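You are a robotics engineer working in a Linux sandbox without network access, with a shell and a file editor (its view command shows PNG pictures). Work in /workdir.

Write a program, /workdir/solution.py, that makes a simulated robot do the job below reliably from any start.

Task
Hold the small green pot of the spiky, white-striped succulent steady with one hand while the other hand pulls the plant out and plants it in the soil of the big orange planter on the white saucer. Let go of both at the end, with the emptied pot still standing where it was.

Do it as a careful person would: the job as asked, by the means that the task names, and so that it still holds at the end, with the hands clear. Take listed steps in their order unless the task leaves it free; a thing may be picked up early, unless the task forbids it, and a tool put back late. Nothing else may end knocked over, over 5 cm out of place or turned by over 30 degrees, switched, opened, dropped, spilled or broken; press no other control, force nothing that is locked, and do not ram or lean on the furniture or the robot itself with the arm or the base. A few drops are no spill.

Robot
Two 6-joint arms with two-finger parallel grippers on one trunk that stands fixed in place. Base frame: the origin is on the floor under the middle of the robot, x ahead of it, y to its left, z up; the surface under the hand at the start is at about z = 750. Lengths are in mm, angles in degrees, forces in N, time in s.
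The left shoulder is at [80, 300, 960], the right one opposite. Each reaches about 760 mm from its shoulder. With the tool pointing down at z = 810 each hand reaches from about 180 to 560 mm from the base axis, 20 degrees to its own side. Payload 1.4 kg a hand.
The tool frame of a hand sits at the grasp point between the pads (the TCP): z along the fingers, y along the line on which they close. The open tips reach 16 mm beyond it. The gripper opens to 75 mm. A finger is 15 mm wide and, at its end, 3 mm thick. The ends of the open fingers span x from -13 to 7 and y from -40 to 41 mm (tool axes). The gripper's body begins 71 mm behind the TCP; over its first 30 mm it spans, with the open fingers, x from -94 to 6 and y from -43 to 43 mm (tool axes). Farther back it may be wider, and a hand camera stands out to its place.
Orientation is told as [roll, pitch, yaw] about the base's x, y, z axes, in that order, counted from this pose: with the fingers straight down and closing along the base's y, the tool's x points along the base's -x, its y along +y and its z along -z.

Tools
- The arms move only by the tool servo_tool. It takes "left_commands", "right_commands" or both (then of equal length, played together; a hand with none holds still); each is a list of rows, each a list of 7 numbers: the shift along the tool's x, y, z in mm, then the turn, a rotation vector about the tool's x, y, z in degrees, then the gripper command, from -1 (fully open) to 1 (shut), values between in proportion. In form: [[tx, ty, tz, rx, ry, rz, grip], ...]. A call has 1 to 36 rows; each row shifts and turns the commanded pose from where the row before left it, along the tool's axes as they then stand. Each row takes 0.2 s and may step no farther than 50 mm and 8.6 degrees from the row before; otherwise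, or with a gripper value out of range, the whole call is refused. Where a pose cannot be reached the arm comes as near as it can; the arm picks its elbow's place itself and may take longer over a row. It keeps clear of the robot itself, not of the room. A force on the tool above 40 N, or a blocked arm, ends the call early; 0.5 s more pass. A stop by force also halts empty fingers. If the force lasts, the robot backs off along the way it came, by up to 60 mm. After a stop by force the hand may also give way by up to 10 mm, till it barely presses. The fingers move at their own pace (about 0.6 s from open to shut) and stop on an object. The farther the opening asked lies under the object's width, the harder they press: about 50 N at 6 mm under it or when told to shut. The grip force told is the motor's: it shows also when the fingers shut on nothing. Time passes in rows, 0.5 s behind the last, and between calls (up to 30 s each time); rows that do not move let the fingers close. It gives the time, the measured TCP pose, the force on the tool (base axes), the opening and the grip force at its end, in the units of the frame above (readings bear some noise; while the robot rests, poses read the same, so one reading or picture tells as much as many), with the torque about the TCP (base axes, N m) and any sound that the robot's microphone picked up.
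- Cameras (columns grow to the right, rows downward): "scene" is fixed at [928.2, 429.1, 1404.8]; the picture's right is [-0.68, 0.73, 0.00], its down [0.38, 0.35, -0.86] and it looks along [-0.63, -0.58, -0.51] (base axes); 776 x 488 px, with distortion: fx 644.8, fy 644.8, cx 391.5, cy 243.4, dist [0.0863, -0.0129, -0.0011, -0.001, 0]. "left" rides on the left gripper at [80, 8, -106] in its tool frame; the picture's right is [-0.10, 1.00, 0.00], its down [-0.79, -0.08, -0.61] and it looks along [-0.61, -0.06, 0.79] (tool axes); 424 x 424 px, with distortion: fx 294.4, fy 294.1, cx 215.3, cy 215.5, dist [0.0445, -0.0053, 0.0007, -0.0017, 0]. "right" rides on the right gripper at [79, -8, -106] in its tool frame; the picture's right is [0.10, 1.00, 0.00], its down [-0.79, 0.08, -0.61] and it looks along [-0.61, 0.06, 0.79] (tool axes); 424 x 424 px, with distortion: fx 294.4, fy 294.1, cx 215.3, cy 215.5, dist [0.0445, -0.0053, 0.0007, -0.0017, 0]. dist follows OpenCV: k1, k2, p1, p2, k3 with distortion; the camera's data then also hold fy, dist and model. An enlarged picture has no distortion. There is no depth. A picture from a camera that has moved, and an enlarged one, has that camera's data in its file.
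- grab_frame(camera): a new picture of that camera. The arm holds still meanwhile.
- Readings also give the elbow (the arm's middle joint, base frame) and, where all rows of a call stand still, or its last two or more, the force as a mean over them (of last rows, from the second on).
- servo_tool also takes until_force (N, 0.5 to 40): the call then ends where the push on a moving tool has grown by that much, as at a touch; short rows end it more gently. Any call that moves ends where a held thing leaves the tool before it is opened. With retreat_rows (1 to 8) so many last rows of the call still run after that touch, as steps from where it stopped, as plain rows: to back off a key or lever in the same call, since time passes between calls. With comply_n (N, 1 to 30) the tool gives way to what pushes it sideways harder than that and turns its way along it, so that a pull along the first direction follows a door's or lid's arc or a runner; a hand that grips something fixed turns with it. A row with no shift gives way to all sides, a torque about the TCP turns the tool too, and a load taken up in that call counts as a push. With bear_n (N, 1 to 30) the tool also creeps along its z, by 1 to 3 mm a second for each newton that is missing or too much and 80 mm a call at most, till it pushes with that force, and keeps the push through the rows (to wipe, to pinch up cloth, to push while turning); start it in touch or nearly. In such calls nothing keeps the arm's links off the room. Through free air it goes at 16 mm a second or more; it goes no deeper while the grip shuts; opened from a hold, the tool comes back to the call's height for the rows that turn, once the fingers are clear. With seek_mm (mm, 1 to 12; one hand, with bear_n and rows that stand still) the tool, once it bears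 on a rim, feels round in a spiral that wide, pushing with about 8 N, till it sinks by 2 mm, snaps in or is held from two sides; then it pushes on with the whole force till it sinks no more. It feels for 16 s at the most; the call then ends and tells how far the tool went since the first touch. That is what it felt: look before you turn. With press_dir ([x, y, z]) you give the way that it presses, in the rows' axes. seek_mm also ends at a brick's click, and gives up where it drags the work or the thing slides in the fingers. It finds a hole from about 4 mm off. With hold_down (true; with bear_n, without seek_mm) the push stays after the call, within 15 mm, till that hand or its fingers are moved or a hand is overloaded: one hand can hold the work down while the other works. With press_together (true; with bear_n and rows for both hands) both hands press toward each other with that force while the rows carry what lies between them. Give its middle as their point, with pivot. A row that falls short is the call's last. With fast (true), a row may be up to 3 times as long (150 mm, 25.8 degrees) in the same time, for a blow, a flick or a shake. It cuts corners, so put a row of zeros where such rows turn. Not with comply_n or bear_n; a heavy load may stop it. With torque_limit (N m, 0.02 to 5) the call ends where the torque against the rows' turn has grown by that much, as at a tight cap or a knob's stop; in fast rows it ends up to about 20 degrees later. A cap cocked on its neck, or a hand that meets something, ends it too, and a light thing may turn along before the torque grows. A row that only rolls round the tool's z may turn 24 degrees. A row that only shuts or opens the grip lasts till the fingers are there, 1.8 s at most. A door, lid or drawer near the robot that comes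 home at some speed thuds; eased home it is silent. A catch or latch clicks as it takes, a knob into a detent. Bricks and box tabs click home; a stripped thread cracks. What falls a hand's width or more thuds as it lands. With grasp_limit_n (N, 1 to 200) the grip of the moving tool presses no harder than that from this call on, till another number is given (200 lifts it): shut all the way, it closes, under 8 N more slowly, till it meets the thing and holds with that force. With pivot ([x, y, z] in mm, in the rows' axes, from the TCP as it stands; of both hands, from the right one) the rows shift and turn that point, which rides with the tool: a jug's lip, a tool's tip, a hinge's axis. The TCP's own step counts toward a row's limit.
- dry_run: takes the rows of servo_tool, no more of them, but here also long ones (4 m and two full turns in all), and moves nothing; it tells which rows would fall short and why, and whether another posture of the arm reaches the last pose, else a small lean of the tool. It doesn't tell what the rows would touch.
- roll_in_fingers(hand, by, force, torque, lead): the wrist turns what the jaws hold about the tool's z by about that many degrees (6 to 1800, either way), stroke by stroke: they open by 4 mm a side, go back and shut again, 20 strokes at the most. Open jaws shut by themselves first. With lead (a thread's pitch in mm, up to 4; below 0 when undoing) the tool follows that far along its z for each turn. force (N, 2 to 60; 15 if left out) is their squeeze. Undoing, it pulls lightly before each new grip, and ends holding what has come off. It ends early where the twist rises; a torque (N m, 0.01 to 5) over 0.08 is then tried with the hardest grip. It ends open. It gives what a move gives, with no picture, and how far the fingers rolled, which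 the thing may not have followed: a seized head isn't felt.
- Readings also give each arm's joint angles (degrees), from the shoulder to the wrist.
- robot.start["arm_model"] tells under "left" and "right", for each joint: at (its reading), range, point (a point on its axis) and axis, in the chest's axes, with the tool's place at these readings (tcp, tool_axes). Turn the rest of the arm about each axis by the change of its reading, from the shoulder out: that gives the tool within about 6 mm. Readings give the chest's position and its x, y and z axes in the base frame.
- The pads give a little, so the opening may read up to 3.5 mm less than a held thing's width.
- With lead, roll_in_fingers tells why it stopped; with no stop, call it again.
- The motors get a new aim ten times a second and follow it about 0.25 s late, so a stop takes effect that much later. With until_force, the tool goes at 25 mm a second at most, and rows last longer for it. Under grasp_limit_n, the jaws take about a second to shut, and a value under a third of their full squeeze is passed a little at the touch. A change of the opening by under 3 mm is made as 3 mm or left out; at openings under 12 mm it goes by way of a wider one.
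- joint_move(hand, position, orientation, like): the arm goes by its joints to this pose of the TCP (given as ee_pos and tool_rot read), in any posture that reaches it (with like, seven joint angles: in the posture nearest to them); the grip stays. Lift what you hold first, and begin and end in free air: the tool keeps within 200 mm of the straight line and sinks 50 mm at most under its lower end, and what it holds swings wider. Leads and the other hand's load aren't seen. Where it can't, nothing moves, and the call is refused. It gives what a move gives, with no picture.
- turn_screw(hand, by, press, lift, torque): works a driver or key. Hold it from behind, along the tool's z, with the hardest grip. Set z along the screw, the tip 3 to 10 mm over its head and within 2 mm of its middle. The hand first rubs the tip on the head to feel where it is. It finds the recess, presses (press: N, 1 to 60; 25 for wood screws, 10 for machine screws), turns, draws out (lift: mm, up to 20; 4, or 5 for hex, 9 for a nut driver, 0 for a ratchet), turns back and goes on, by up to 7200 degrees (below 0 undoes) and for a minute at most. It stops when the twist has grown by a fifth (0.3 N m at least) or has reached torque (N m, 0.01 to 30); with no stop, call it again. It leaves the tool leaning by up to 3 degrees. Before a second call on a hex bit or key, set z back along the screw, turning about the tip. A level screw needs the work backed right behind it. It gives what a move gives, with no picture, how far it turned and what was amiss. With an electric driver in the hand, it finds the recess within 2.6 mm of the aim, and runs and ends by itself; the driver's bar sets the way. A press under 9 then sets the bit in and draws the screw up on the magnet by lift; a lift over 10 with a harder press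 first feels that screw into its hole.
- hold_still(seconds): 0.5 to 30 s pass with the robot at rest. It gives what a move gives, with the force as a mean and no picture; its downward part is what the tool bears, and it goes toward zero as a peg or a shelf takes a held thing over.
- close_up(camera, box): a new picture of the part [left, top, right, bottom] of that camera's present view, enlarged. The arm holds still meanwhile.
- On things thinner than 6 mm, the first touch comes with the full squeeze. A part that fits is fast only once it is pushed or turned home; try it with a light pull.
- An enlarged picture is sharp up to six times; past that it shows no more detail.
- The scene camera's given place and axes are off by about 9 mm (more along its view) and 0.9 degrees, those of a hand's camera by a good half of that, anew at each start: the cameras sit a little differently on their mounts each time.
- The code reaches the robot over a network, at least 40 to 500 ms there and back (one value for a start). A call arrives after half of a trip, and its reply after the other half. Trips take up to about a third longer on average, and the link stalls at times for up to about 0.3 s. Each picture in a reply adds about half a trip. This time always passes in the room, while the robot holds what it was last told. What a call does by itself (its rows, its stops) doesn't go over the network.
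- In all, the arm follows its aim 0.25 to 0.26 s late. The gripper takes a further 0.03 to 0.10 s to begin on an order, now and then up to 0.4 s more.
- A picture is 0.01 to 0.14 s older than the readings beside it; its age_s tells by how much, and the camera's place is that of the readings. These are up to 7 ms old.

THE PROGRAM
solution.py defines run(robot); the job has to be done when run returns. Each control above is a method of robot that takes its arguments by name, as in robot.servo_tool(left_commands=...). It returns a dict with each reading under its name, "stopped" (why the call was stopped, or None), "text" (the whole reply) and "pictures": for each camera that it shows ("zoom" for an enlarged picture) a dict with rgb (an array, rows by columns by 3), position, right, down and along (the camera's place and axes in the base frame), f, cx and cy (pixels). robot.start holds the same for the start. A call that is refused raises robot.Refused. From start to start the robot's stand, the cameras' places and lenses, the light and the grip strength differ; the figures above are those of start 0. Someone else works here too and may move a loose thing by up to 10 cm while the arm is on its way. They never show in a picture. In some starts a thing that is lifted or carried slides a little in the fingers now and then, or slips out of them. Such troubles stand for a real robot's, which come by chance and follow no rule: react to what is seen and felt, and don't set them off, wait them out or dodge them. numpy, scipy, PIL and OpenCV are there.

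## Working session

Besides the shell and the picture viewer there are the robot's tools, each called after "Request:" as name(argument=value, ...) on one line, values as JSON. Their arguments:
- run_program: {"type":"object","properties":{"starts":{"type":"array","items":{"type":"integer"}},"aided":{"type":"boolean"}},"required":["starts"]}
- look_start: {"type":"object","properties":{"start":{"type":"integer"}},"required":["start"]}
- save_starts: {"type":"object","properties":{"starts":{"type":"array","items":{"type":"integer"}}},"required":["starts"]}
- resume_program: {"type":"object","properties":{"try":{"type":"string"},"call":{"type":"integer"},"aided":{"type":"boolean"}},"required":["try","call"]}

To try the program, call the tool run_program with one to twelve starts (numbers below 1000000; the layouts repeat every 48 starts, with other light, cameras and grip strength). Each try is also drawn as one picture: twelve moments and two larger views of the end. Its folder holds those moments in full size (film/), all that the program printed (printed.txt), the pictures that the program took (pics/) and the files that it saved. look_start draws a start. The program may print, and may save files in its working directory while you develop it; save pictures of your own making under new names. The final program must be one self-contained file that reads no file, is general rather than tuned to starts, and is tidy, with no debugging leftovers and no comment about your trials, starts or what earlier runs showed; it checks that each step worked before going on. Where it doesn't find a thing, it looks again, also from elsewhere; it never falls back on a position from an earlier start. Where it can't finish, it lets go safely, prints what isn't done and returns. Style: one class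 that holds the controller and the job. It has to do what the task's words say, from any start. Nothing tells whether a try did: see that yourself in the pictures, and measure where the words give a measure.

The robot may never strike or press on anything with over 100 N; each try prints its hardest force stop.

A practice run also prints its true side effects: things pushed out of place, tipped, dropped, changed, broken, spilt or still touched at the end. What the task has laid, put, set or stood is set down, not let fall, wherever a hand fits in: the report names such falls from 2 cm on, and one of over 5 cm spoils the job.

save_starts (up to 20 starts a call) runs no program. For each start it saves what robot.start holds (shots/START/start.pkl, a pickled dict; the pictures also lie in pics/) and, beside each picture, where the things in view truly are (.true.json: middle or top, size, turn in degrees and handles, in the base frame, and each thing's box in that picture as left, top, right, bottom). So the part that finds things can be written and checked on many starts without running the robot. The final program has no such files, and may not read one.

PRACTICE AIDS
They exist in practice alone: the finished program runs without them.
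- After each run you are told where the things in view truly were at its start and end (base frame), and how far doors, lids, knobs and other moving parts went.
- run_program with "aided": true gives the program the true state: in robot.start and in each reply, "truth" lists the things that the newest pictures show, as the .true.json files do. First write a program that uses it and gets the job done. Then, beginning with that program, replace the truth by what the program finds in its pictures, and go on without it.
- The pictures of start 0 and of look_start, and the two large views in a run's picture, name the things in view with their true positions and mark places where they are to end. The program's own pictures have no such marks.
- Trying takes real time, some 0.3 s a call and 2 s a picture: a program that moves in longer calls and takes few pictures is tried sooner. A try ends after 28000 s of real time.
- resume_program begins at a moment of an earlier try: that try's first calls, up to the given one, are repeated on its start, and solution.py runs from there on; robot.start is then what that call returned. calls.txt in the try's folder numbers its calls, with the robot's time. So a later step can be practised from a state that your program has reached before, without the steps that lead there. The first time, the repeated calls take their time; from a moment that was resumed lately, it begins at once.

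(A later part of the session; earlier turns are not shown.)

```bash
cd /workdir; sed -n 1,520p dev/job.py
```

```text
"""Repots the striped succulent: the left hand steadies its pot, the right one plants it in the orange planter.

Lengths are in mm and angles in degrees. The arms' readings are off by more than the job allows, so each hand
measures what it is about to touch with its own camera, in the posture in which it will touch it.
"""
from contextlib import suppress
from itertools import product
from types import SimpleNamespace

import cv2
import numpy as np
from scipy.ndimage import map_coordinates
from scipy.optimize import least_squares
from scipy.signal import find_peaks
from scipy.spatial import ConvexHull
from scipy.spatial.transform import Rotation

UP = np.array([0.0, 0.0, 1.0])
FLAT = np.array([1.0, 1.0, 0.0])
FINGERS_DOWN = np.diag([-1.0, 1.0, -1.0])
HANDS = ("left", "right")
OPEN = 75.0
TABLE_Z = 750.0
TRAVEL_Z = 1055.0
JOINT_PACE = 3.0

# The hand on the pot lies camera-up, which keeps its fingers and body under the other hand.
HOLD_PITCH, HOLD_HEIGHT, HOLD_BACK, HOLD_FORCE = 44.0, 39.0, 20.0, 15.0
PRESS = 12.0
# The other hand reaches a little past and under the rosette's middle, which puts that amid the fingers' faces.
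GRIP_HEADING, GRIP_PAST, GRIP_UNDER, GRIP_FORCE = 40.0, 5.0, 5.0, 35.0
GRIP_PITCHES = (25, 22, 19, 16)
MIDDLE_OVER_POT, MIDDLE_OVER_ROOT, MIDDLE_OVER_NECK = 88.0, 85.0, 33.0
ROSETTE_RADIUS, LYING_TILT = 29.0, 84.0
SOIL_UNDER_RIM, PLANT_DEPTH, TWIST = 35.0, 52.0, 15.0

CAMERA = np.array([80.0, 0.0, -106.0])
# Points on the fingers, body, wrist and camera of the open hand, in tool axes.
HAND = np.array([(x, side * y, z) for xs, y, z in (
    ((-5, 7), 41, 16), ((-30, 7), 45, -12), ((-94, -45, 7), 62, -60), ((-94, 7), 44, -92),
    ((-75, -15), 30, -150), ((-75, -15), 30, -200), ((45, 100), 18, -115)) for x in xs for side in (-1, 0, 1)])


class Trouble(Exception):
    pass


def turn(degrees):
    return Rotation.from_rotvec(degrees, degrees=True).as_matrix()


def turn_of(matrix):
    return Rotation.from_matrix(matrix).as_rotvec(degrees=True)


def norm(v):
    return np.linalg.norm(v)


def unit(v):
    return v / norm(v)


def wrap(angle, period=360):
    return (angle + period / 2) % period - period / 2


def ahead(heading):
    return turn(heading * UP)[:, 0]


def heading_of(v):
    return np.degrees(np.arctan2(v[1], v[0]))


def at_height(point, z):
    return np.array([point[0], point[1], z])


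def aim(heading, pitch):
    """Tool axes that point along a heading, pitched below the horizontal, with the camera underneath."""
    return turn(heading * UP) @ turn([0, pitch - 90, 0]) @ FINGERS_DOWN


LEFT_READY = np.array([430.0, 300.0, 930.0]), aim(80, 100)


def lean_of(axes):
    """The shortest turn from the vertical to the z of these axes."""
    pivot = np.cross(UP, axes[:, 2])
    return turn(pivot / max(norm(pivot), 1e-9) * np.degrees(np.arctan2(norm(pivot), axes[2, 2])))


def arm_of(start, hand):
    model, chest = start["arm_model"][hand], np.array(start["chest position"])
    used = [i for i, axis in enumerate(model["axis"]) if np.any(axis)]
    rest, limits, points, pivots = (np.array(model[key])[used] for key in ("at", "range", "point", "axis"))
    return SimpleNamespace(rest=rest, limits=limits, points=points + chest, pivots=pivots,
                           tcp=np.array(model["tcp"]) + chest, tool=np.array(model["tool_axes"]).T)


def nearest(arm, at, axes, spare):
    """The nearest pose that leaves every joint some angle to spare and the elbow bent.

    Gives that pose, how far off it is, and the joints' angles there.
    """
    def reached(angles):
        p, r = arm.tcp, arm.tool
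        for point, matrix in zip(arm.points[::-1], turn(arm.pivots * (angles - arm.rest)[:, None])[::-1]):
            p, r = point + matrix @ (p - point), matrix @ r
        return p, r

    def miss(angles):
        p, r = reached(angles)
        return np.r_[p - at, turn_of(r @ axes.T)]

    low, high = arm.limits[:, 0] + spare, arm.limits[:, 1] - spare
    low[2] = 15 + 4 * spare
    best = least_squares(miss, arm.rest, bounds=(low, high), max_nfev=40)
    return reached(best.x), norm(best.fun), best.x


def pacing(arm, at, axes, shift, swing, pace):
    """The share of a straight move for each row. The soft arm swings unless its big joints turn slowly."""
    pieces = int(max(norm(shift) / 15, norm(swing) / 15)) + 1
    shares = np.linspace(0, 1, pieces + 1)
    angles = np.array([nearest(arm, at + s * shift, axes @ turn(s * swing), 1.0)[2][:3] for s in shares])
    rows = np.maximum(np.abs(np.diff(angles, axis=0)).max(1) / JOINT_PACE,
                      max(norm(shift) / pace, norm(swing) / 6, 0.1) / pieces)
    rows = np.r_[0, np.cumsum(rows)]
    speeds = np.r_[0, 0.5, np.ones(int(rows[-1])), 0.5]
    return np.diff(np.interp(np.cumsum(speeds) / speeds.sum() * rows[-1], rows, shares))


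def view_of(picture, shift=0.0):
    f = picture["f"]
    axes = np.array([picture[key] for key in ("right", "down", "along")]).T
    return SimpleNamespace(
        rgb=cv2.GaussianBlur(picture["rgb"].astype(np.float32), (0, 0), 0.8),
        size=np.array(picture["rgb"].shape[1::-1]),
        eye=np.array(picture["position"], float) + shift,
        axes=Rotation.from_matrix(axes).as_matrix(),
        lens=np.array([[f, 0, picture["cx"]], [0, picture.get("fy", f), picture["cy"]], [0, 0, 1]]),
        dist=np.array(picture.get("dist", np.zeros(5)), float))


def project(view, points):
    q = (points - view.eye) @ view.axes
    depth = np.maximum(q[..., 2], 1.0)
    x, y = q[..., 0] / depth, q[..., 1] / depth
    k1, k2, p1, p2, k3 = view.dist
    r2 = np.minimum(x * x + y * y, 4.0)
    gain = 1 + r2 * (k1 + r2 * (k2 + r2 * k3))
    bent = np.stack([x * gain + 2 * p1 * x * y + p2 * (r2 + 2 * x * x),
                     y * gain + 2 * p2 * x * y + p1 * (r2 + 2 * y * y)], -1)
    return bent * view.lens.diagonal()[:2] + view.lens[:2, 2]


def ray(view, uv):
    x, y = cv2.undistortPoints(np.array(uv, float).reshape(1, 1, 2), view.lens, view.dist).ravel()
    return unit(view.axes @ [x, y, 1])


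def pixels_per_mm(view, point):
    return view.lens[0, 0] / max((point - view.eye) @ view.axes[:, 2], 30.0)


def shows(view, point):
    uv = project(view, point)
    return np.all((uv > 0) & (uv < view.size))


def box_round(view, point, half):
    k = min(half * pixels_per_mm(view, point), view.size.min() / 2)
    middle = np.clip(project(view, point), k, view.size - k)
    return [int(v) for v in (*(middle - k), *(middle + k))]


def sample(image, uv):
    if image.ndim == 3:
        return np.stack([sample(image[..., c], uv) for c in range(image.shape[2])], -1)
    return map_coordinates(image, [uv[..., 1], uv[..., 0]], order=1, cval=np.nan)


def green(view):
    r, g, b = np.log(np.moveaxis(view.rgb, 2, 0) + 6)
    return np.clip((g - 0.58 * r - 0.42 * b - 0.03) / 0.17, 0, 1)


def leafy(view):
    """Green that is rich in detail, unlike the wall of a tub."""
    light = np.log(view.rgb[..., 1] + 10)
    detail = cv2.medianBlur(np.abs(light - cv2.GaussianBlur(light, (0, 0), 2.5)), 5)
    return green(view) * np.clip(cv2.GaussianBlur(detail, (0, 0), 2.5) / 0.05 - 0.35, 0, 1)


def orange(view):
    r, g, _ = np.moveaxis(view.rgb, 2, 0)
    return np.clip(((r - g) / (r + g + 12) - 0.2) / 0.15, 0, 1)


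def ring(half, radius, z, n):
    """A square with rounded corners, which is a circle where the radius is half its width."""
    angle = np.radians(90 * (np.arange(4)[:, None] + (np.arange(n) + 0.5) / n)).ravel()
    corner = np.repeat([[1, 1], [-1, 1], [-1, -1], [1, -1]], n, axis=0) * (half - radius)
    return np.c_[corner + radius * np.c_[np.cos(angle), np.sin(angle)], np.full(4 * n, z)]


def patch(radius, step, heights):
    """Points that fill a level disc at each of these heights."""
    across = range(-radius, radius + 1, step)
    return np.array([(x, y, z) for x in across for y in across for z in heights if np.hypot(x, y) <= radius])


def vessel(top, foot, height, rounding, **traits):
    """The traits: a name, a colour, the z of the foot, the width of the lip, the share of the outline that must
    match, and the sine of the lowest angle from which the far rim shows behind what grows inside."""
    n = 4 if rounding < 1 else 9
    corners = np.vstack([ring(top, rounding * top, height, n), ring(foot, rounding * foot, 0, n)])
    return SimpleNamespace(corners=corners, top=top, height=height, grain=height / 40,
                           yaws=(0, 30, -30) if rounding < 1 else (0,), **traits)


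POT = vessel(25.3, 20.5, 58.0, 0.26, name="the small green pot", colour=green, z=TABLE_Z, lip=0.0, share=0.5,
             far_rim=0.3)
PLANTER = vessel(77.5, 48.0, 121.0, 1.0, name="the orange planter", colour=orange, z=TABLE_Z + 4, lip=3.0,
                 share=0.3, far_rim=0.0)


def outline(view, shape, foot, axes):
    """Points of the vessel where its colour ends in the picture, and the picture's outward directions there."""
    corners, n = shape.corners, len(shape.corners) // 2
    uv = project(view, foot + corners @ axes.T)
    eye = axes.T @ (view.eye - foot)
    hull = ConvexHull(uv, qhull_options="QJ").vertices
    edges = {frozenset(edge): (*edge, uv.mean(0), 0.0) for edge in zip(hull, np.roll(hull, -1))}
    for i in range(n):
        j, sight = (i + 1) % n, unit(eye - corners[i])
        facing = unit(np.cross(corners[j] - corners[i], corners[i] - corners[i + n])) @ sight
        if facing > 0.2:
            edges.setdefault(frozenset((i, j)), (i, j, uv[i + n], shape.lip))
        elif sight[2] < shape.far_rim:
            edges.pop(frozenset((i, j)), None)
    points, normals = [], []
    for a, b, inside, inset in edges.values():
        normal = unit((uv[b] - uv[a])[::-1] * [1, -1])
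        count = max(1, round(norm(corners[b] - corners[a]) / shape.grain))
        along = corners[a] + np.outer((np.arange(count) + 0.5) / count, corners[b] - corners[a])
        points.append(along * (1 - FLAT * inset / shape.top))
        normals.append(np.tile(normal * np.sign(normal @ (uv[a] - inside)), (count, 1)))
    return np.vstack(points), np.vstack(normals)


def search(view, colour, shape, foot, axes, reach, depth=0.0):
    """Slides the outline over the picture round a guess, set back by depth. Gives the best contrast and its foot."""
    half = axes[:, 2] * shape.height / 2
    sight = foot + half - view.eye
    middle = view.eye + sight + unit(sight) * depth
    k, centre = pixels_per_mm(view, middle), project(view, middle)
    points, normals = outline(view, shape, middle - half, axes)
    uv = project(view, middle - half + points @ axes.T) - centre
    r, slide = int(np.abs(uv).max() + 3 * shape.grain * k) + 2, int(reach * k)
    if r > 2 * view.size.max():
        return 0.0, foot
    stencil = np.zeros((2 * r + 1, 2 * r + 1), np.float32)
    for out in (-2.1, -1.4, -0.7, 0.7, 1.4, 2.1):
        at = np.round(uv + out * shape.grain * k * normals + r).astype(int)
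        np.add.at(stencil, (at[:, 1], at[:, 0]), -np.sign(out) / (3 * len(uv)))
    part = cv2.getRectSubPix(colour, (2 * (r + slide) + 1,) * 2, tuple(map(float, centre)))
    _, score, _, corner = cv2.minMaxLoc(cv2.matchTemplate(part, stencil, cv2.TM_CCORR))
    return score, view.eye + ray(view, centre + corner - slide) * (norm(sight) + depth) - half


def guesses(view, shape, foot, axes, reach):
    """Where the outline sits best in the picture at each of five distances, best first."""
    colour = shape.colour(view)
    found = [search(view, colour, shape, foot, axes, reach, depth) for depth in np.linspace(-0.7, 0.7, 5) * reach]
    return [foot for _, foot in sorted(found, key=lambda f: -f[0])]


def fit(view, shape, foot, axes, give, slack=100.0):
    """Draws the outline onto the picture's edges. Gives the share of it that matches, and the pose.

    give tells by how many degrees the vessel may be expected to turn about x, y and z, slack how far to shift.
    """
    colour, first_foot, first_axes = shape.colour(view), foot, axes
    for span in (3.5, 3, 2, 1.5, 1, 1):
        points, normals = outline(view, shape, foot, axes)
        uv = project(view, foot + points @ axes.T)
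        k = pixels_per_mm(view, foot + UP * shape.height / 2) * shape.grain
        wide = max(3, round(1.5 * k))
        steps = np.arange(-int(2 * span * k) - wide - 1, int(2 * span * k) + wide + 2) / 2
        track = uv[:, None] + steps[:, None] * normals[:, None]
        tint, rgb = sample(colour, track), np.nan_to_num(sample(view.rgb, track))
        total = np.cumsum(np.pad(np.nan_to_num(tint), ((0, 0), (1, 0))), 1)
        i = np.arange(wide, len(steps) - wide)
        drop = (total[:, i] - total[:, i - wide] - total[:, i + wide + 1] + total[:, i + 1]) / wide
        sharp = np.linalg.norm(rgb[:, i + 2] - rgb[:, i - 2], axis=2)
        j = (drop * np.sqrt(sharp) * (1 - 0.3 * (steps[i] / (span * k)) ** 2)).argmax(1)
        strength = drop[np.arange(len(j)), j]
        visible = np.isfinite(tint).all(1)
        good = visible & (strength > 0.15) & (j > 0) & (j < len(i) - 1)
        if good.sum() < 20:
            return 0.0, foot, axes
        edge = uv + steps[i][j][:, None] * normals

        def moved(x):
            turned = turn(x[3:]) @ axes
            return foot + x[:3] + (axes - turned)[:, 2] * shape.height / 2, turned

        def misses(at, turned):
            return ((project(view, at + points @ turned.T) - edge) * normals).sum(1) / k

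        def cost(x):
            at, turned = moved(x)
            e = misses(at, turned)[good] / (0.25 * span)
            return np.r_[np.sign(e) * np.sqrt(np.log1p(e * e) * strength[good]),
                         turn_of(turned @ first_axes.T) / give, (at - first_foot) / slack]

        foot, axes = moved(least_squares(cost, np.zeros(6), method="lm", max_nfev=100).x)
    matched = good & (np.abs(misses(foot, axes)) < max(0.45, 0.8 / k))
    return matched.sum() / max(visible.sum(), 0.6 * len(visible)), foot, axes


def on_table(view, shape, foot):
    """The place on the table where the vessel is seen in the same direction."""
    sight = foot + UP * shape.height / 2 - view.eye
    return foot + sight * (shape.z - foot[2]) / sight[2]


def scan(view, shape):
    """The likeliest places of the vessel on the table, best first."""
    colour, found = shape.colour(view), []
    for x in range(350, 751, 100):
        for y in range(-400, 401, 100):
            tile = np.array([x, y, shape.z])
            if shows(view, tile + UP * shape.height / 2):
                for yaw in shape.yaws:
                    score, foot = search(view, colour, shape, tile, turn(yaw * UP), 60)
                    found.append((score, on_table(view, shape, foot), yaw))
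    places = []
    for score, foot, yaw in sorted(found, key=lambda f: -f[0]):
        if all(norm(np.cross(unit(foot - view.eye), other - foot)) > shape.top for other, _ in places):
            places.append((foot, yaw))
    return places[:4]


def rosette(angle):
    """The fan of leaves as seen from the side, one mm to a pixel, round its middle."""
    u, v = np.mgrid[-45:46, -45:46]
    cos, sin, _ = ahead(angle)
    up, side = cos * u + sin * v + MIDDLE_OVER_NECK, np.abs(cos * v - sin * u)
    inside = (up > 0) & (side < np.where(up > 7, 2.5 + 0.8 * up, 3.3))
    return np.float32(inside * np.clip((54 - np.hypot(up, side)) / 22, 0, 0.9))


def tipped(heading, tilt):
    """The axes of the plant when its leaves are tipped toward a heading."""
    return turn(heading * UP) @ turn([0, tilt, 0])


class Repotter:
    def __init__(self, robot):
        self.robot = robot
        self.now = dict(robot.start)
        self.arm = {hand: arm_of(robot.start, hand) for hand in HANDS}
        self.command = {hand: self.pose(hand) for hand in HANDS}
        self.opening = {hand: OPEN for hand in HANDS}
        self.mount = {hand: np.zeros(3) for hand in HANDS}
        self.lean = {hand: np.eye(3) for hand in HANDS}
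        self.pot = self.bed = self.held = None
        self.pulled = False

    # Moving

    def pose(self, hand):
        tilt = Rotation.from_euler("xyz", self.now[hand + "_tool_rot"], degrees=True).as_matrix()
        return np.array(self.now[hand + "_ee_pos"]), tilt @ FINGERS_DOWN

    def width(self, hand):
        return self.now[hand + "_gripper_width"]

    def bearing(self, hand, point):
        return heading_of(point - self.arm[hand].points[0])

    def play(self, hand, steps, **options):
        rows = [[*map(float, step), float(1 - 2 * self.opening[hand] / OPEN)] for step in steps]
        for i in range(0, len(rows), 36):
            self.now.update(self.robot.servo_tool(**{hand + "_commands": rows[i:i + 36]}, **options))
            if self.now["stopped"]:
                self.command = {side: self.pose(side) for side in HANDS}
                raise Trouble(f"the move was {self.now['stopped'].split(';')[0]}")

    def follow(self, hand, poses, pace=25.0):
        """Leads the commanded pose through these poses on straight lines."""
        at, axes = self.command[hand]
        steps = []
        for goal, goal_axes in poses:
            (goal, goal_axes), lack, _ = nearest(self.arm[hand], goal, goal_axes, 1.0)
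            if lack > 15:
                raise Trouble(f"the {hand} hand can't reach far enough")
            swing = turn_of(axes.T @ goal_axes)
            for share in pacing(self.arm[hand], at, axes, goal - at, swing, pace):
                steps.append(np.r_[axes.T @ (goal - at), swing] * share)
                axes = axes @ turn(swing * share)
            at = goal
        self.command[hand] = (at, axes)
        self.play(hand, steps)

    def settle(self, hand):
        """Waits till the arm has stopped swinging."""
        for _ in range(6):
            before = self.pose(hand)[0]
            self.now.update(self.robot.hold_still(seconds=0.5))
            if norm(self.pose(hand)[0] - before) < 1:
                return

    def miss(self, hand, at):
        """What the hand lacks of a place. A little along the arm is let pass: it costs the elbow a wide swing."""
        miss, outward = at - self.pose(hand)[0], ahead(self.bearing(hand, at))
        return miss - outward * np.clip(miss @ outward, -2, 2)

    def corrected(self, hand, at, axes):
        """The command that makes up for most of what the soft arm still misses of a pose."""
        swing = turn(0.6 * turn_of(axes @ self.pose(hand)[1].T))
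        return self.command[hand][0] + 0.75 * self.miss(hand, at), swing @ self.command[hand][1]

    def go(self, hand, at, upright_axes, within=3.0, pace=20.0):
        """Brings the hand to a pose in free air and corrects it till the readings agree."""
        axes = self.lean[hand] @ upright_axes
        self.follow(hand, [(at, axes)], pace)
        for _ in range(8):
            if norm(self.miss(hand, at)) < within and norm(turn_of(axes @ self.pose(hand)[1].T)) < 1 + within / 4:
                return
            better = self.corrected(hand, at, axes)
            if norm(better[0] - at) > 25:
                break
            self.follow(hand, [better], 10)
        if norm(self.miss(hand, at)) > within + 7:
            raise Trouble(f"the {hand} hand is held back")

    def relax(self, hand):
        """Commands the pose that the hand has, so that the arm won't spring when the fingers move."""
        self.follow(hand, [self.pose(hand)], 5)

    def jaws(self, hand, opening, force=200):
        self.opening[hand] = opening
        self.play(hand, [np.zeros(6)], grasp_limit_n=force)
        return self.width(hand)

    def reaches(self, hand, poses):
        return all(nearest(self.arm[hand], at, self.lean[hand] @ axes, 4.0)[1] < 0.5 for at, axes in poses)

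    def choose(self, hand, options, poses_of):
        """The first of the options whose poses are all within reach."""
        for option in options:
            if self.reaches(hand, poses_of(option)):
                return option
        raise Trouble(f"the {hand} hand has no posture for the work")

    def rise(self, hand):
        at, axes = self.command[hand]
        self.follow(hand, [(at_height(at, max(at[2], 1000)), axes)], 15)

    # Looking

    def look(self, camera, box=None):
        if box is None:
            picture = self.robot.grab_frame(camera=camera)["pictures"][camera]
        else:
            picture = self.robot.close_up(camera=camera, box=box)["pictures"]["zoom"]
        return view_of(picture, self.pose(camera)[1] @ self.mount[camera] if camera in HANDS else 0.0)

    def find_fingers(self, hand):
        """Learns how the camera sits on the hand from where it sees the fingertips at two openings."""
        views, tips = [], []
        at, axes = self.pose(hand)
        for opening in (26, OPEN):
            half = self.jaws(hand, opening) / 2 + 1
            views.append(self.look(hand, [85, 70, 345, 330]))
            tips += [[6, -half, 16], [6, half, 16]]
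        tips = at + np.array(sorted(tips, key=lambda tip: tip[1])) @ axes.T
        change = np.log(views[0].rgb + 10) - np.log(views[1].rgb + 10)
        change -= np.median(change, axis=(0, 1))
        change = np.linalg.norm(change, axis=2) + 2 * np.abs(change[..., 0] - change[..., 2])
        mask = cv2.morphologyEx(np.uint8(change > 0.2), cv2.MORPH_OPEN, np.ones((3, 3)))
        _, labels, stats, _ = cv2.connectedComponentsWithStats(mask)
        mask = (labels > 0) & (stats[labels, cv2.CC_STAT_AREA] > 1500)
        skyline = np.where(mask.any(0), mask.argmax(0), len(mask))
        seen = []
        for u in find_peaks(-skyline, prominence=25, distance=40)[0]:
            near = np.arange(max(u - 12, 0), min(u + 13, len(skyline)))
            seen.append([np.average(near, weights=np.maximum(skyline[u] + 4 - skyline[near], 0)), skyline[u]])
        if len(seen) == 4:
            best = least_squares(lambda shift: (project(views[1], tips - axes @ shift) - seen).ravel(), np.zeros(3))
            if np.abs(best.fun).max() < 6 and norm(best.x) < 20:
                self.mount[hand] = best.x
                return
        raise Trouble(f"the {hand} camera doesn't see the fingertips")

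    def spot(self, camera, shape):
        """Looks for a vessel anywhere on the table. Gives its foot and yaw, or None."""
        wide = self.look(camera)
        for foot, yaw in scan(wide, shape):
            if shows(wide, foot + UP * shape.height / 2):
                view = self.look(camera, box_round(wide, foot + UP * shape.height / 2, 1.6 * shape.top + 30))
                foot = guesses(view, shape, foot, turn(yaw * UP), 40)[0]
                share, foot, axes = fit(view, shape, foot, turn(yaw * UP), np.array([1, 1, 15]))
                if share > shape.share and abs(foot[2] - shape.z) < 60:
                    return on_table(view, shape, foot), wrap(heading_of(axes[:, 0]), 90)
        return None

    def locate(self, shape, hand):
        """Finds a vessel with the scene camera, else from several places with this hand's camera too."""
        found, side = self.spot("scene", shape), 1 if hand == "left" else -1
        for y, heading in ((300, 0), (200, -20), (300, -35), (400, 20)):
            if found:
                return found
            self.rise(hand)
            self.follow(hand, [(np.array([420, side * y, TRAVEL_Z]), aim(side * heading, 65))])
```

```bash
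cd /workdir; sed -n 520,1002p dev/job.py
```

```text
            self.follow(hand, [(np.array([420, side * y, TRAVEL_Z]), aim(side * heading, 65))])
            found = self.spot("scene", shape) or self.spot(hand, shape)
        if not found:
            raise Trouble(f"{shape.name} wasn't found")
        return found

    def measure(self, hand, shape, foot, yaw, reach, give, slack=100.0, share=None):
        """Measures a vessel near a guess, in the terms of this hand's readings. Gives its foot and yaw.

        The vessel stands upright, so its seeming lean is the hand's own, which is kept for later moves.
        """
        tcp, lean = self.pose(hand)[0], self.lean[hand]
        foot, axes = tcp + lean @ (foot - tcp), lean @ turn(yaw * UP)
        view = self.look(hand)
        feet = guesses(view, shape, foot, axes, reach)[:3] if reach else []
        if shape is POT:
            view = self.look(hand, box_round(view, feet[0] + UP * shape.height / 2, 2.4 * shape.top))
        matched, foot, axes = max((fit(view, shape, f, axes, np.array([give, give, 10]), slack)
                                   for f in feet + [foot]), key=lambda result: result[0])
        lean = lean_of(axes)
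        foot = tcp + lean.T @ (foot - tcp)
        if matched < (share or shape.share) or norm(turn_of(lean)) > 16 or abs(foot[2] - shape.z) > 50:
            raise Trouble(f"the {hand} hand doesn't see {shape.name}")
        self.lean[hand] = lean
        return foot, heading_of(lean.T @ axes[:, 0])

    def seen(self, view, points):
        """Where points, given in the terms of the right hand's readings, lie in its camera's view."""
        tcp = self.pose("right")[0]
        return project(view, tcp + (points - tcp) @ self.lean["right"].T)

    def greenness(self, points, fallen=False):
        """How much green the right camera sees at these points. For a fallen plant only stray leaves count."""
        view = self.look("right")
        image = leafy(view) if fallen else green(view)
        for foot, radius, top in self.posts()[:2] if fallen else ():
            rings = np.vstack([ring(radius, radius, z, 4) for z in (foot[2], top)]) + foot * FLAT
            cv2.fillConvexPoly(image, cv2.convexHull(np.int32(self.seen(view, rings).clip(-1e4, 1e4))), 0.0)
        return np.nan_to_num(sample(image, self.seen(view, points)))

    def find_rosette(self, middle, axes, reach, most, fallen=False):
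        """Looks for the rosette in the yz plane of these axes, shifted by up to reach and leaning by up to most.

        Gives the match, its middle and its lean about x.
        """
        u, v = np.mgrid[-reach - 45:reach + 46, -reach - 45:reach + 46]
        plane = middle + u[..., None] * axes[:, 2] - v[..., None] * axes[:, 1]
        image, found = self.greenness(plane, fallen), []
        for angle in range(-most, most + 1, 3):
            fan = rosette(angle)
            unlike, _, (j, i), _ = cv2.minMaxLoc(cv2.matchTemplate(image, fan, cv2.TM_SQDIFF))
            found.append((1 - unlike / np.sum(fan ** 2), plane[i + 45, j + 45], angle))
        return max(found, key=lambda f: f[0])

    def survey(self, point, back, heading, steepest):
        """Takes the right hand high up before a point and tips its camera down toward it."""
        over = at_height(point - back * ahead(heading), 1000)
        pitch = self.choose("right", range(steepest, 29, -5), lambda pitch: [(over, aim(heading, pitch))])
        self.rise("right")
        self.go("right", over, aim(heading, pitch), 8)

    # The planter

    def survey_planter(self):
        """Measures the planter from above and from the side, and chooses a free place in its soil."""
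        foot = sighted = self.locate(PLANTER, "right")[0]
        self.survey(foot, 90, self.bearing("right", foot) + 20, 70)
        foot, _ = self.measure("right", PLANTER, foot, 0, 50, 3)
        leaves = patch(84, 4, PLANTER.height + np.array([10, 20, 30, 40]))
        leaves = leaves[self.greenness(foot + leaves) > 0.6]
        self.plan_bed(foot, sighted, leaves)

        heading = self.bed.heading
        beside, axes = foot - 80 * ahead(heading) + UP * (PLANTER.height + 62), aim(heading, 35)
        self.follow("right", [(beside + 40 * UP, self.lean["right"] @ axes)])
        self.go("right", beside, axes, 5)
        foot, _ = self.measure("right", PLANTER, foot, 0, 25, 3)
        self.plan_bed(foot, sighted, leaves[self.greenness(foot + leaves) > 0.6])
        self.follow("right", [(at_height(beside - 40 * ahead(heading), TRAVEL_Z), aim(heading, 40))])
        if self.planter_shift().any() or norm((foot - sighted) * FLAT) > 65:
            raise Trouble("the cameras don't agree on the planter's place")

    def plan_bed(self, foot, sighted, leaves):
        """Plans the planting away from the leaves of what grows there already."""
        bearing = self.bearing("right", foot)
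        crowded = len(leaves) > 60
        taken = heading_of(leaves.mean(0)) if crowded else bearing
        self.bed = SimpleNamespace(foot=foot, sighted=sighted, leaves=leaves, lean=self.lean["right"],
                                   neighbour=64 * crowded * ahead(taken), offset=-14 * crowded * ahead(taken))
        headings = sorted(np.arange(-60, 61, 5) + bearing,
                          key=lambda h: abs(h - bearing) / 100 + max(abs(wrap(h - taken)) - 75, 0))
        pitch = self.held.pitch if self.held else GRIP_PITCHES[0]
        self.bed.heading = self.choose("right", headings, lambda heading: self.planting_poses(pitch, heading))

    def planting_poses(self, pitch, heading):
        return [(self.bed.foot + self.bed.offset + (PLANTER.height + up) * UP, aim(heading + twist, pitch))
                for up, twist in ((105, 0), (45, TWIST), (45, -TWIST), (-10, TWIST), (-10, -TWIST))]

    def planter_shift(self):
        """How far the scene camera shows the planter to have been moved since it was measured."""
        found = self.spot("scene", PLANTER)
        if found and 12 < norm(found[0] - self.bed.sighted) < 130:
            return found[0] - self.bed.sighted
        return np.zeros(3)

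    # The pot

    def find_pot(self):
        foot, yaw = self.locate(POT, "left")
        self.pot = SimpleNamespace(foot=foot, yaw=yaw, sighted=foot)

    def hold_pot(self):
        foot, yaw = self.pot.foot, self.pot.yaw

        def pose(heading, back, up):
            return (foot + (HOLD_HEIGHT + up) * UP - (HOLD_BACK + back) * ahead(heading),
                    aim(heading + 180, 180 - HOLD_PITCH))

        self.follow("left", [LEFT_READY])
        for back, up, reach, give, within in ((95, 95, 60, 3, 8), (70, 35, 20, 3, 5), (50, 10, 12, 2, 3),
                                              (0, 0, 0, 0, 1.5)):
            headings = sorted(np.arange(-120, -59, 2), key=lambda h: abs(wrap(h - yaw, 90)) + abs(h + 90) / 10)
            self.pot.heading = self.choose("left", headings, lambda h: [pose(h, back, up), pose(h, 0, 0)])
            self.go("left", *pose(self.pot.heading, back, up), within, 20 if reach else 10)
            if reach:
                foot, yaw = self.measure("left", POT, foot, yaw, reach, give)
        self.relax("left")
        self.jaws("left", 0, HOLD_FORCE)
        self.check_pot_held()
        self.pot.foot, self.pot.yaw = at_height(foot, POT.z), self.pot.heading + 90

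    def press_pot(self):
        at, axes = self.command["left"]
        self.follow("left", [(at_height(at, self.pose("left")[0][2] - PRESS), axes)], 4)

    def holds_pot(self):
        return 40 < self.width("left") < 56

    def check_pot_held(self):
        if not self.holds_pot():
            raise Trouble("the left hand has no hold of the pot")

    def release_pot(self):
        self.relax("left")
        self.jaws("left", OPEN)
        at, axes = self.command["left"]
        back = -unit(axes[:, 2] * FLAT)
        self.follow("left", [(at + 45 * back + 30 * UP, axes), LEFT_READY], 12)

    # The plant

    def shut_on(self, middle, axes, pitch):
        """Grips the plant and keeps its pose in tool axes."""
        if not 44 < self.jaws("right", 0, GRIP_FORCE) < 68:
            raise Trouble("the right hand didn't get hold of the plant")
        at, hand = self.pose("right")[0], self.lean["right"].T @ self.pose("right")[1]
        self.held = SimpleNamespace(middle=hand.T @ (middle - at) * [1, 0, 1], axes=hand.T @ axes, pitch=pitch)

    def holding(self, middle, axes):
        """The pose of the hand that gives the plant this pose."""
        hand = axes @ self.held.axes.T
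        return middle - hand @ self.held.middle, hand

    def levelled(self, axes):
        """These axes with the fingers level. A plant that slips then drops straight, not off the table."""
        return axes @ turn([0, -min(self.held.pitch, GRIP_PITCHES[0]), 0])

    def pot_is_empty(self, forward):
        """Whether the right camera sees the pot's green inside in its mouth, rather than soil."""
        with suppress(Trouble):
            self.pot.foot_from_right, _ = self.measure("right", POT, self.pot.foot_from_right, self.pot.yaw, 20, 3)
        return self.greenness(self.pot.foot_from_right - 10 * forward + patch(12, 2, [POT.height])).mean() > 0.65

    def take_plant(self):
        """Takes the plant out of its pot, or from the table if it has slipped and didn't drop back in."""
        foot, yaw, facing = self.pot.foot, self.pot.yaw, turn(GRIP_HEADING * UP)

        def pose(back, up, pitch):
            at = foot + (MIDDLE_OVER_POT - GRIP_UNDER + up) * UP + (GRIP_PAST - back) * facing[:, 0]
            return at, aim(GRIP_HEADING, pitch)

        self.check_pot_held()
        self.press_pot()
        self.follow("right", [(at_height(pose(150, 0, 0)[0], TRAVEL_Z), aim(GRIP_HEADING, 35))])
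        self.go("right", *pose(100, 60, 40), 8)
        if self.pulled and self.pot_is_empty(facing[:, 0]):
            return self.pick_up()
        foot, yaw = self.measure("right", POT, foot, yaw, 45, 3)
        self.pot.foot_from_right = foot
        pitch = self.choose("right", GRIP_PITCHES, lambda pitch: [pose(0, 0, pitch), pose(0, 70, pitch)])
        for back, reach, give in ((70, 20, 3), (35, 8, 1)):
            self.go("right", *pose(back, 0, pitch))
            foot, yaw = self.measure("right", POT, foot, yaw, reach, give)
        steady = self.pose("left")[0]
        # The last stretch slopes down, which takes the fingertips over those of the left hand.
        self.go("right", *pose(24, 11, pitch), within=6, pace=8)
        self.go("right", *pose(0, 0, pitch), within=2, pace=8)
        if norm((self.pose("left")[0] - steady) * FLAT) > 7:
            self.go("right", *pose(35, 10, pitch), within=6, pace=8)
            raise Trouble("the right hand pushes the pot aside")
        self.shut_on(foot + MIDDLE_OVER_POT * UP, facing, pitch)
        self.pulled = True
        self.pull_out()

    def pull_out(self):
        """Draws the root ball straight up out of the pot, then lifts it past the left hand's camera."""
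        start, axes = self.pose("right")
        for _ in range(12):
            at, aside = self.command["right"][0], ahead(self.pot.heading)
            risen = self.pose("right")[0][2] - start[2]
            if self.holds_pot() and risen > POT.height + 4:
                return self.follow("right", [(at + 40 * aside + 25 * UP, self.levelled(axes)),
                                             (at_height(at + 70 * aside, TRAVEL_Z), self.levelled(axes))], 12)
            # A harder pull would make the soft arm fling the plant once it came free.
            if not self.holds_pot() or at[2] - start[2] > risen + 65:
                break
            goal = start + min(risen + 20, POT.height + 14) * UP
            self.follow("right", [self.corrected("right", goal, axes)], 4)
        self.follow("right", [(start, axes)], 4)
        self.held = None
        raise Trouble("the plant doesn't come out of the pot")

    def check_hold(self):
        """Sees how the plant now sits in the fingers."""
        self.settle("right")
        held = self.held
        at, hand = self.pose("right")[0], self.lean["right"].T @ self.pose("right")[1]
        match, middle, lean = self.find_rosette(at + hand @ held.middle, hand @ held.axes, 25, 36)
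        if match < 0.25:
            raise Trouble("the plant sits badly in the fingers")
        held.middle = hand.T @ (middle - at) * [1, 0, 1]
        held.axes = held.axes @ turn([lean - np.clip(lean, -5, 5), 0, 0])

    def in_soil(self, foot, depth):
        """The hand's pose when the root ball reaches so far into the soil of the planter with this foot."""
        up = PLANTER.height - SOIL_UNDER_RIM - depth + MIDDLE_OVER_ROOT
        return self.holding(foot + self.bed.offset + up * UP, turn(self.bed.heading * UP))

    def carry(self):
        """Takes the plant over the planter, and follows that if it has been moved."""
        self.lean["right"] = self.bed.lean
        for _ in range(3):
            at, axes = self.in_soil(self.bed.foot, 0)
            self.follow("right", [(at_height(at, TRAVEL_Z), self.bed.lean @ self.levelled(axes))], 12)
            shift = self.planter_shift()
            if not shift.any():
                return
            self.plan_bed(self.bed.foot + shift, self.bed.sighted + shift, self.bed.leaves)
        raise Trouble("the planter doesn't stay in its place")

    def plant(self):
        """Works the root ball down into the soil with small twists, till it is buried or near that and stuck."""
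        bed, foot, before = self.bed, self.bed.foot, -np.inf
        goal, upright = self.in_soil(foot, 0)
        self.go("right", *self.in_soil(foot, -SOIL_UNDER_RIM - 25), 4, 10)
        self.go("right", *self.in_soil(foot, -8), 3, 10)
        for _ in range(16):
            now = self.pose("right")[0]
            depth = self.in_soil(foot, 0)[0][2] - now[2]
            if PLANT_DEPTH - 14 < depth < before + 2.5:
                return
            before = depth
            if depth < 25:
                with suppress(Trouble):
                    foot, _ = self.measure("right", PLANTER, bed.foot, 0, 0, 0.2, 3, 0.15)
            # Once the soil holds the root ball, a change of place would only tip the plant in the fingers.
            if depth < 10:
                goal = self.in_soil(foot, 0)[0]
            at, axes = self.corrected("right", at_height(goal, now[2]), bed.lean @ upright)
            low = max(at[2] - np.clip(PLANT_DEPTH - depth, 0, 12), now[2] - 25)
            # An arm that presses down gives way outward too, so its command may lie farther aside.
            aside, most = (at - now) * FLAT, 6 + 0.4 * max(now[2] - low, 0)
            self.follow("right", [
                (at_height(now + aside / max(norm(aside) / most, 1), z), turn(twist * UP) @ axes) for z, twist in zip(
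                    np.linspace(at[2], low, 5)[[1, 2, 3, 4, 4]], (TWIST, -TWIST, TWIST, -TWIST, 0))])
            if depth > PLANT_DEPTH - 4:
                return
        raise Trouble("the root ball doesn't go all the way into the soil")

    def release_plant(self):
        self.held = None
        self.relax("right")
        self.jaws("right", OPEN)
        at, axes = self.pose("right")
        self.go("right", at + 25 * UP, self.lean["right"].T @ axes, 3, 5)
        self.follow("right", [(at + 90 * UP - 30 * ahead(self.bed.heading), axes),
                              (at_height(at - 90 * ahead(self.bed.heading), TRAVEL_Z), axes)], 15)

    # A fallen plant

    def posts(self):
        """What stands round the work as upright cylinders: foot, radius and z of the top. The first two are green."""
        pot, planter, wrist = self.pot.foot_from_right, self.bed.foot, -ahead(self.pot.heading)
        return [(pot, 36, pot[2] + 62), (planter + self.bed.neighbour + 95 * UP, 46, planter[2] + 175),
                (planter, 90, planter[2] + 20), (planter, 80, planter[2] + PLANTER.height),
                (pot + 45 * wrist, 20, pot[2] + 200), (pot + 75 * wrist, 55, pot[2] + 110),
                (pot + 150 * wrist, 60, pot[2] + 220)]

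    def clearance(self, poses):
        """How far the right hand stays from the posts in these poses. Its fingertips may bear on the table."""
        points = np.vstack([at + HAND @ axes.T for at, axes in poses])
        if points[:, 2].min() < self.pot.foot_from_right[2] - 12:
            return -100.0
        return min(np.maximum(np.hypot(*(points - foot)[:, :2].T) - radius, points[:, 2] - top).min()
                   for foot, radius, top in self.posts())

    def free_places(self, z):
        """Places over the table: before the gap between pot and planter, and past the planter, near the right arm."""
        return (at_height(0.68 * self.pot.foot + 0.32 * self.bed.foot - 75 * ahead(0), z),
                at_height(self.bed.foot + 230 * ahead(-108), z))

    def find_fallen(self):
        """Looks for the plant on the table from one place after another. Gives its middle and its tilt.

        The scene camera tells how high the leaves are on the hand's line of sight, and so whether the plant stands.
        """
        gap, near = self.free_places(self.pot.foot_from_right[2] + ROSETTE_RADIUS)
        for place in [gap, gap + 120 * ahead(0), near] + [gap + (x, y, 0) for x, y in ((0, 110), (120, -250))]:
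            self.survey(place, 70, self.bearing("right", place), 85)
            match, low, _ = self.find_rosette(place, tipped(0, 90), 200, 180, fallen=True)
            if match > 0.35:
                sight, scene = self.pose("right")[0] + self.pose("right")[1] @ CAMERA - low, self.look("scene")
                high = low + sight * (MIDDLE_OVER_ROOT - ROSETTE_RADIUS) / sight[2]
                at_low, at_high = np.nan_to_num(
                    sample(green(scene), project(scene, np.array([[low], [high]]) + patch(24, 3, [0])))).mean(1)
                return (high, 0.0) if at_high > at_low + 0.2 else (low, LYING_TILT)
        raise Trouble("the fallen plant wasn't found")

    def size_up(self, middle, tilt):
        """Looks steeply down on the plant from as near as the hand can come. Gives its middle and its axes."""
        def pose(angle, distance, turned):
            heading = self.bearing("right", middle) + turned
            axes = aim(heading, angle + 20)
            return middle - distance * aim(heading, angle)[:, 2] - axes @ CAMERA, axes

        poses = [pose(*option) for option in product((45, 36), range(200, 400, 30), (0, -15, 15))]
        at, axes = self.choose("right", [p for p in poses if self.clearance([p]) > 15], lambda p: [p])
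        self.follow("right", [(at_height(at, max(at[2], 960)), self.lean["right"] @ axes)])
        self.go("right", at, axes, 5, 12)
        plane = middle + np.dstack([*np.mgrid[-90:91, -90:91], np.zeros((181, 181))])
        image = self.greenness(plane, fallen=True)
        for _ in range(5):
            near = np.linalg.norm(plane - middle, axis=2) < 48
            if image[near].sum() < 400:
                raise Trouble("the fallen plant is out of sight")
            middle = np.average(plane[near], 0, image[near])
        # The edges of the leaves meet at the neck.
        slopes, offsets = np.dstack(np.gradient(image))[near], (middle - plane[near])[:, :2]
        from_neck = np.linalg.lstsq(slopes, (slopes * offsets).sum(1), rcond=None)[0]
        return middle, tipped(heading_of(from_neck) if tilt else self.bearing("right", middle), tilt)

    def approach(self, middle, hand):
        """The poses by which a hand with these axes comes along its fingers to grip the rosette."""
        return [(middle + hand @ [GRIP_UNDER + 2, 0, GRIP_PAST - back], hand) for back in (55, 14, 0)]

    def plan_grip(self, middle, axes):
        """The clearest grip within reach, if possible one that is fit for planting too."""
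        grips = []
        for spin, pitch, roll in product(range(-30, 31, 15), range(-45, 56, 10), (0, -20, 20, 180, 160, 200)):
            facing = axes @ turn(spin * UP)
            hand, fit = facing @ aim(0, pitch) @ turn(roll * UP), roll == 0 and 25 <= pitch <= 45
            room = self.clearance(self.approach(middle, hand))
            if room > -4 and hand[2, 2] < -0.5:
                grips.append(SimpleNamespace(facing=facing, pitch=pitch, hand=hand, fit=fit, cost=(
                    abs(spin) / 4 + abs(wrap(roll, 180)) / 4 - 30 * fit - min(room, 15) + 15 * hand[2, 2])))
        return self.choose("right", sorted(grips, key=lambda grip: grip.cost), lambda grip: self.approach(
            middle, grip.hand)[::-2] + grip.fit * self.planting_poses(grip.pitch, self.bed.heading))

    def take_up(self, middle, grip):
        """Grips the plant on the table and lifts it. The last stretch isn't corrected, as the table may end it."""
        (before, hand), (close, _), (goal, _) = self.approach(middle, grip.hand)
        inward = -25 * ahead(self.bearing("right", middle))
        above = at_height(before + inward, max(before[2] + 40, self.pose("right")[0][2]))
        self.follow("right", [(above, self.lean["right"] @ hand)], 15)
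        self.go("right", before, hand, 3, 10)
        self.go("right", close, hand, 3, 6)
        at, axes = self.command["right"]
        self.follow("right", [(at + goal - close, axes)], 4)
        self.shut_on(middle, grip.facing, grip.pitch)
        gap, _ = self.free_places(TRAVEL_Z)
        self.follow("right", [(at + inward + 90 * UP, axes), (gap, aim(self.bearing("right", gap), 40))], 10)

    def pick_up(self):
        """Takes the plant from the table. Where no grip is fit, it is first laid down nearer and across the arm."""
        middle, tilt = self.find_fallen()
        for _ in range(3):
            middle, axes = self.size_up(middle, tilt)
            grip = self.plan_grip(middle, axes)
            self.take_up(middle, grip)
            if grip.fit:
                return
            _, middle = self.free_places(middle[2])
            turns = [tipped(self.bearing("right", middle) + h, tilt) for h in (100, -100, 80, -80, 120, -120, 50, -50, 0)]
            self.put_down(middle, self.choose("right", turns, lambda axes: [self.holding(middle, axes)]))
        raise Trouble("the fallen plant gives no grip that is fit for planting")

    def put_down(self, middle, plant_axes):
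        """Sets the plant down on the table in this pose and lets go."""
        at, hand = self.holding(middle, plant_axes)
        here, axes = self.command["right"]
        self.follow("right", [(at_height(here, TRAVEL_Z), axes), (at_height(at, TRAVEL_Z), aim(0, 40))], 12)
        self.go("right", at + 70 * UP, hand, 8, 12)
        self.go("right", at + 20 * UP, hand, 3, 10)
        at, axes = self.command["right"]
        self.follow("right", [(at - 32 * UP, axes)], 5)
        self.held = None
        self.relax("right")
        self.jaws("right", OPEN)
        self.follow("right", [(at + 50 * UP, axes)], 8)
        self.follow("right", [(at_height(at, 1000), aim(0, 50))], 15)

    # The job

    def transplant(self):
        if not self.held:
            self.take_plant()
        self.check_hold()
        self.carry()
        self.plant()

    def regroup(self):
        """Brings the right hand back up after a trouble, open unless it still holds the plant."""
        if self.held and self.jaws("right", 0, GRIP_FORCE) < 44:
            self.held = None
        if not self.held:
            self.jaws("right", OPEN)
        self.rise("right")

    def check_result(self):
        bed = self.bed
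        self.survey(bed.foot, 110, bed.heading, 60)
        foot, _ = self.measure("right", PLANTER, bed.foot, 0, 25, 3)
        middle = foot + bed.offset + (PLANTER.height - SOIL_UNDER_RIM - PLANT_DEPTH + MIDDLE_OVER_ROOT) * UP
        if self.greenness(middle + patch(18, 3, [0])).mean() < 0.25:
            raise Trouble("the plant isn't seen standing in the planter")
        if norm(self.locate(POT, "left")[0] - self.pot.sighted) > 40:
            raise Trouble("the pot isn't seen where it stood")
        if norm(self.planter_shift()) > 45:
            raise Trouble("the planter isn't seen where it stood")

    def let_go(self):
        """Frees both hands. A plant that is still held is first stood on the table."""
        with suppress(Trouble, self.robot.Refused):
            self.regroup()
            if self.held:
                self.put_down(self.free_places(TABLE_Z + MIDDLE_OVER_ROOT)[0], tipped(GRIP_HEADING, 0))
        with suppress(Trouble, self.robot.Refused):
            if self.opening["left"] < OPEN:
                self.release_pot()

    def persist(self, step, *remedies, times=3):
        """Does a step. Where it fails, applies the remedies and tries again."""
        for _ in range(times - 1):
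            try:
                return step()
            except Trouble as trouble:
                print(f"Trying again: {trouble}.")
            for remedy in remedies:
                remedy()
        return step()

    def run(self):
        undone = "holding the pot and moving the plant"
        try:
            for hand in HANDS:
                self.persist(lambda: self.find_fingers(hand), lambda: self.rise(hand))
            self.find_pot()
            self.persist(self.survey_planter)
            self.persist(self.hold_pot, self.release_pot, self.find_pot)
            undone = "moving the plant into the planter"
            self.persist(self.transplant, self.regroup, times=7)
            undone = "letting go and checking the result"
            self.release_plant()
            self.release_pot()
            self.persist(self.check_result, times=2)
            print("The succulent stands in the planter and its empty pot where it was.")
        except (Trouble, self.robot.Refused) as trouble:
            self.let_go()
            print(f"Not done: {undone}, because {trouble}.")


def run(robot):
    Repotter(robot).run()
```

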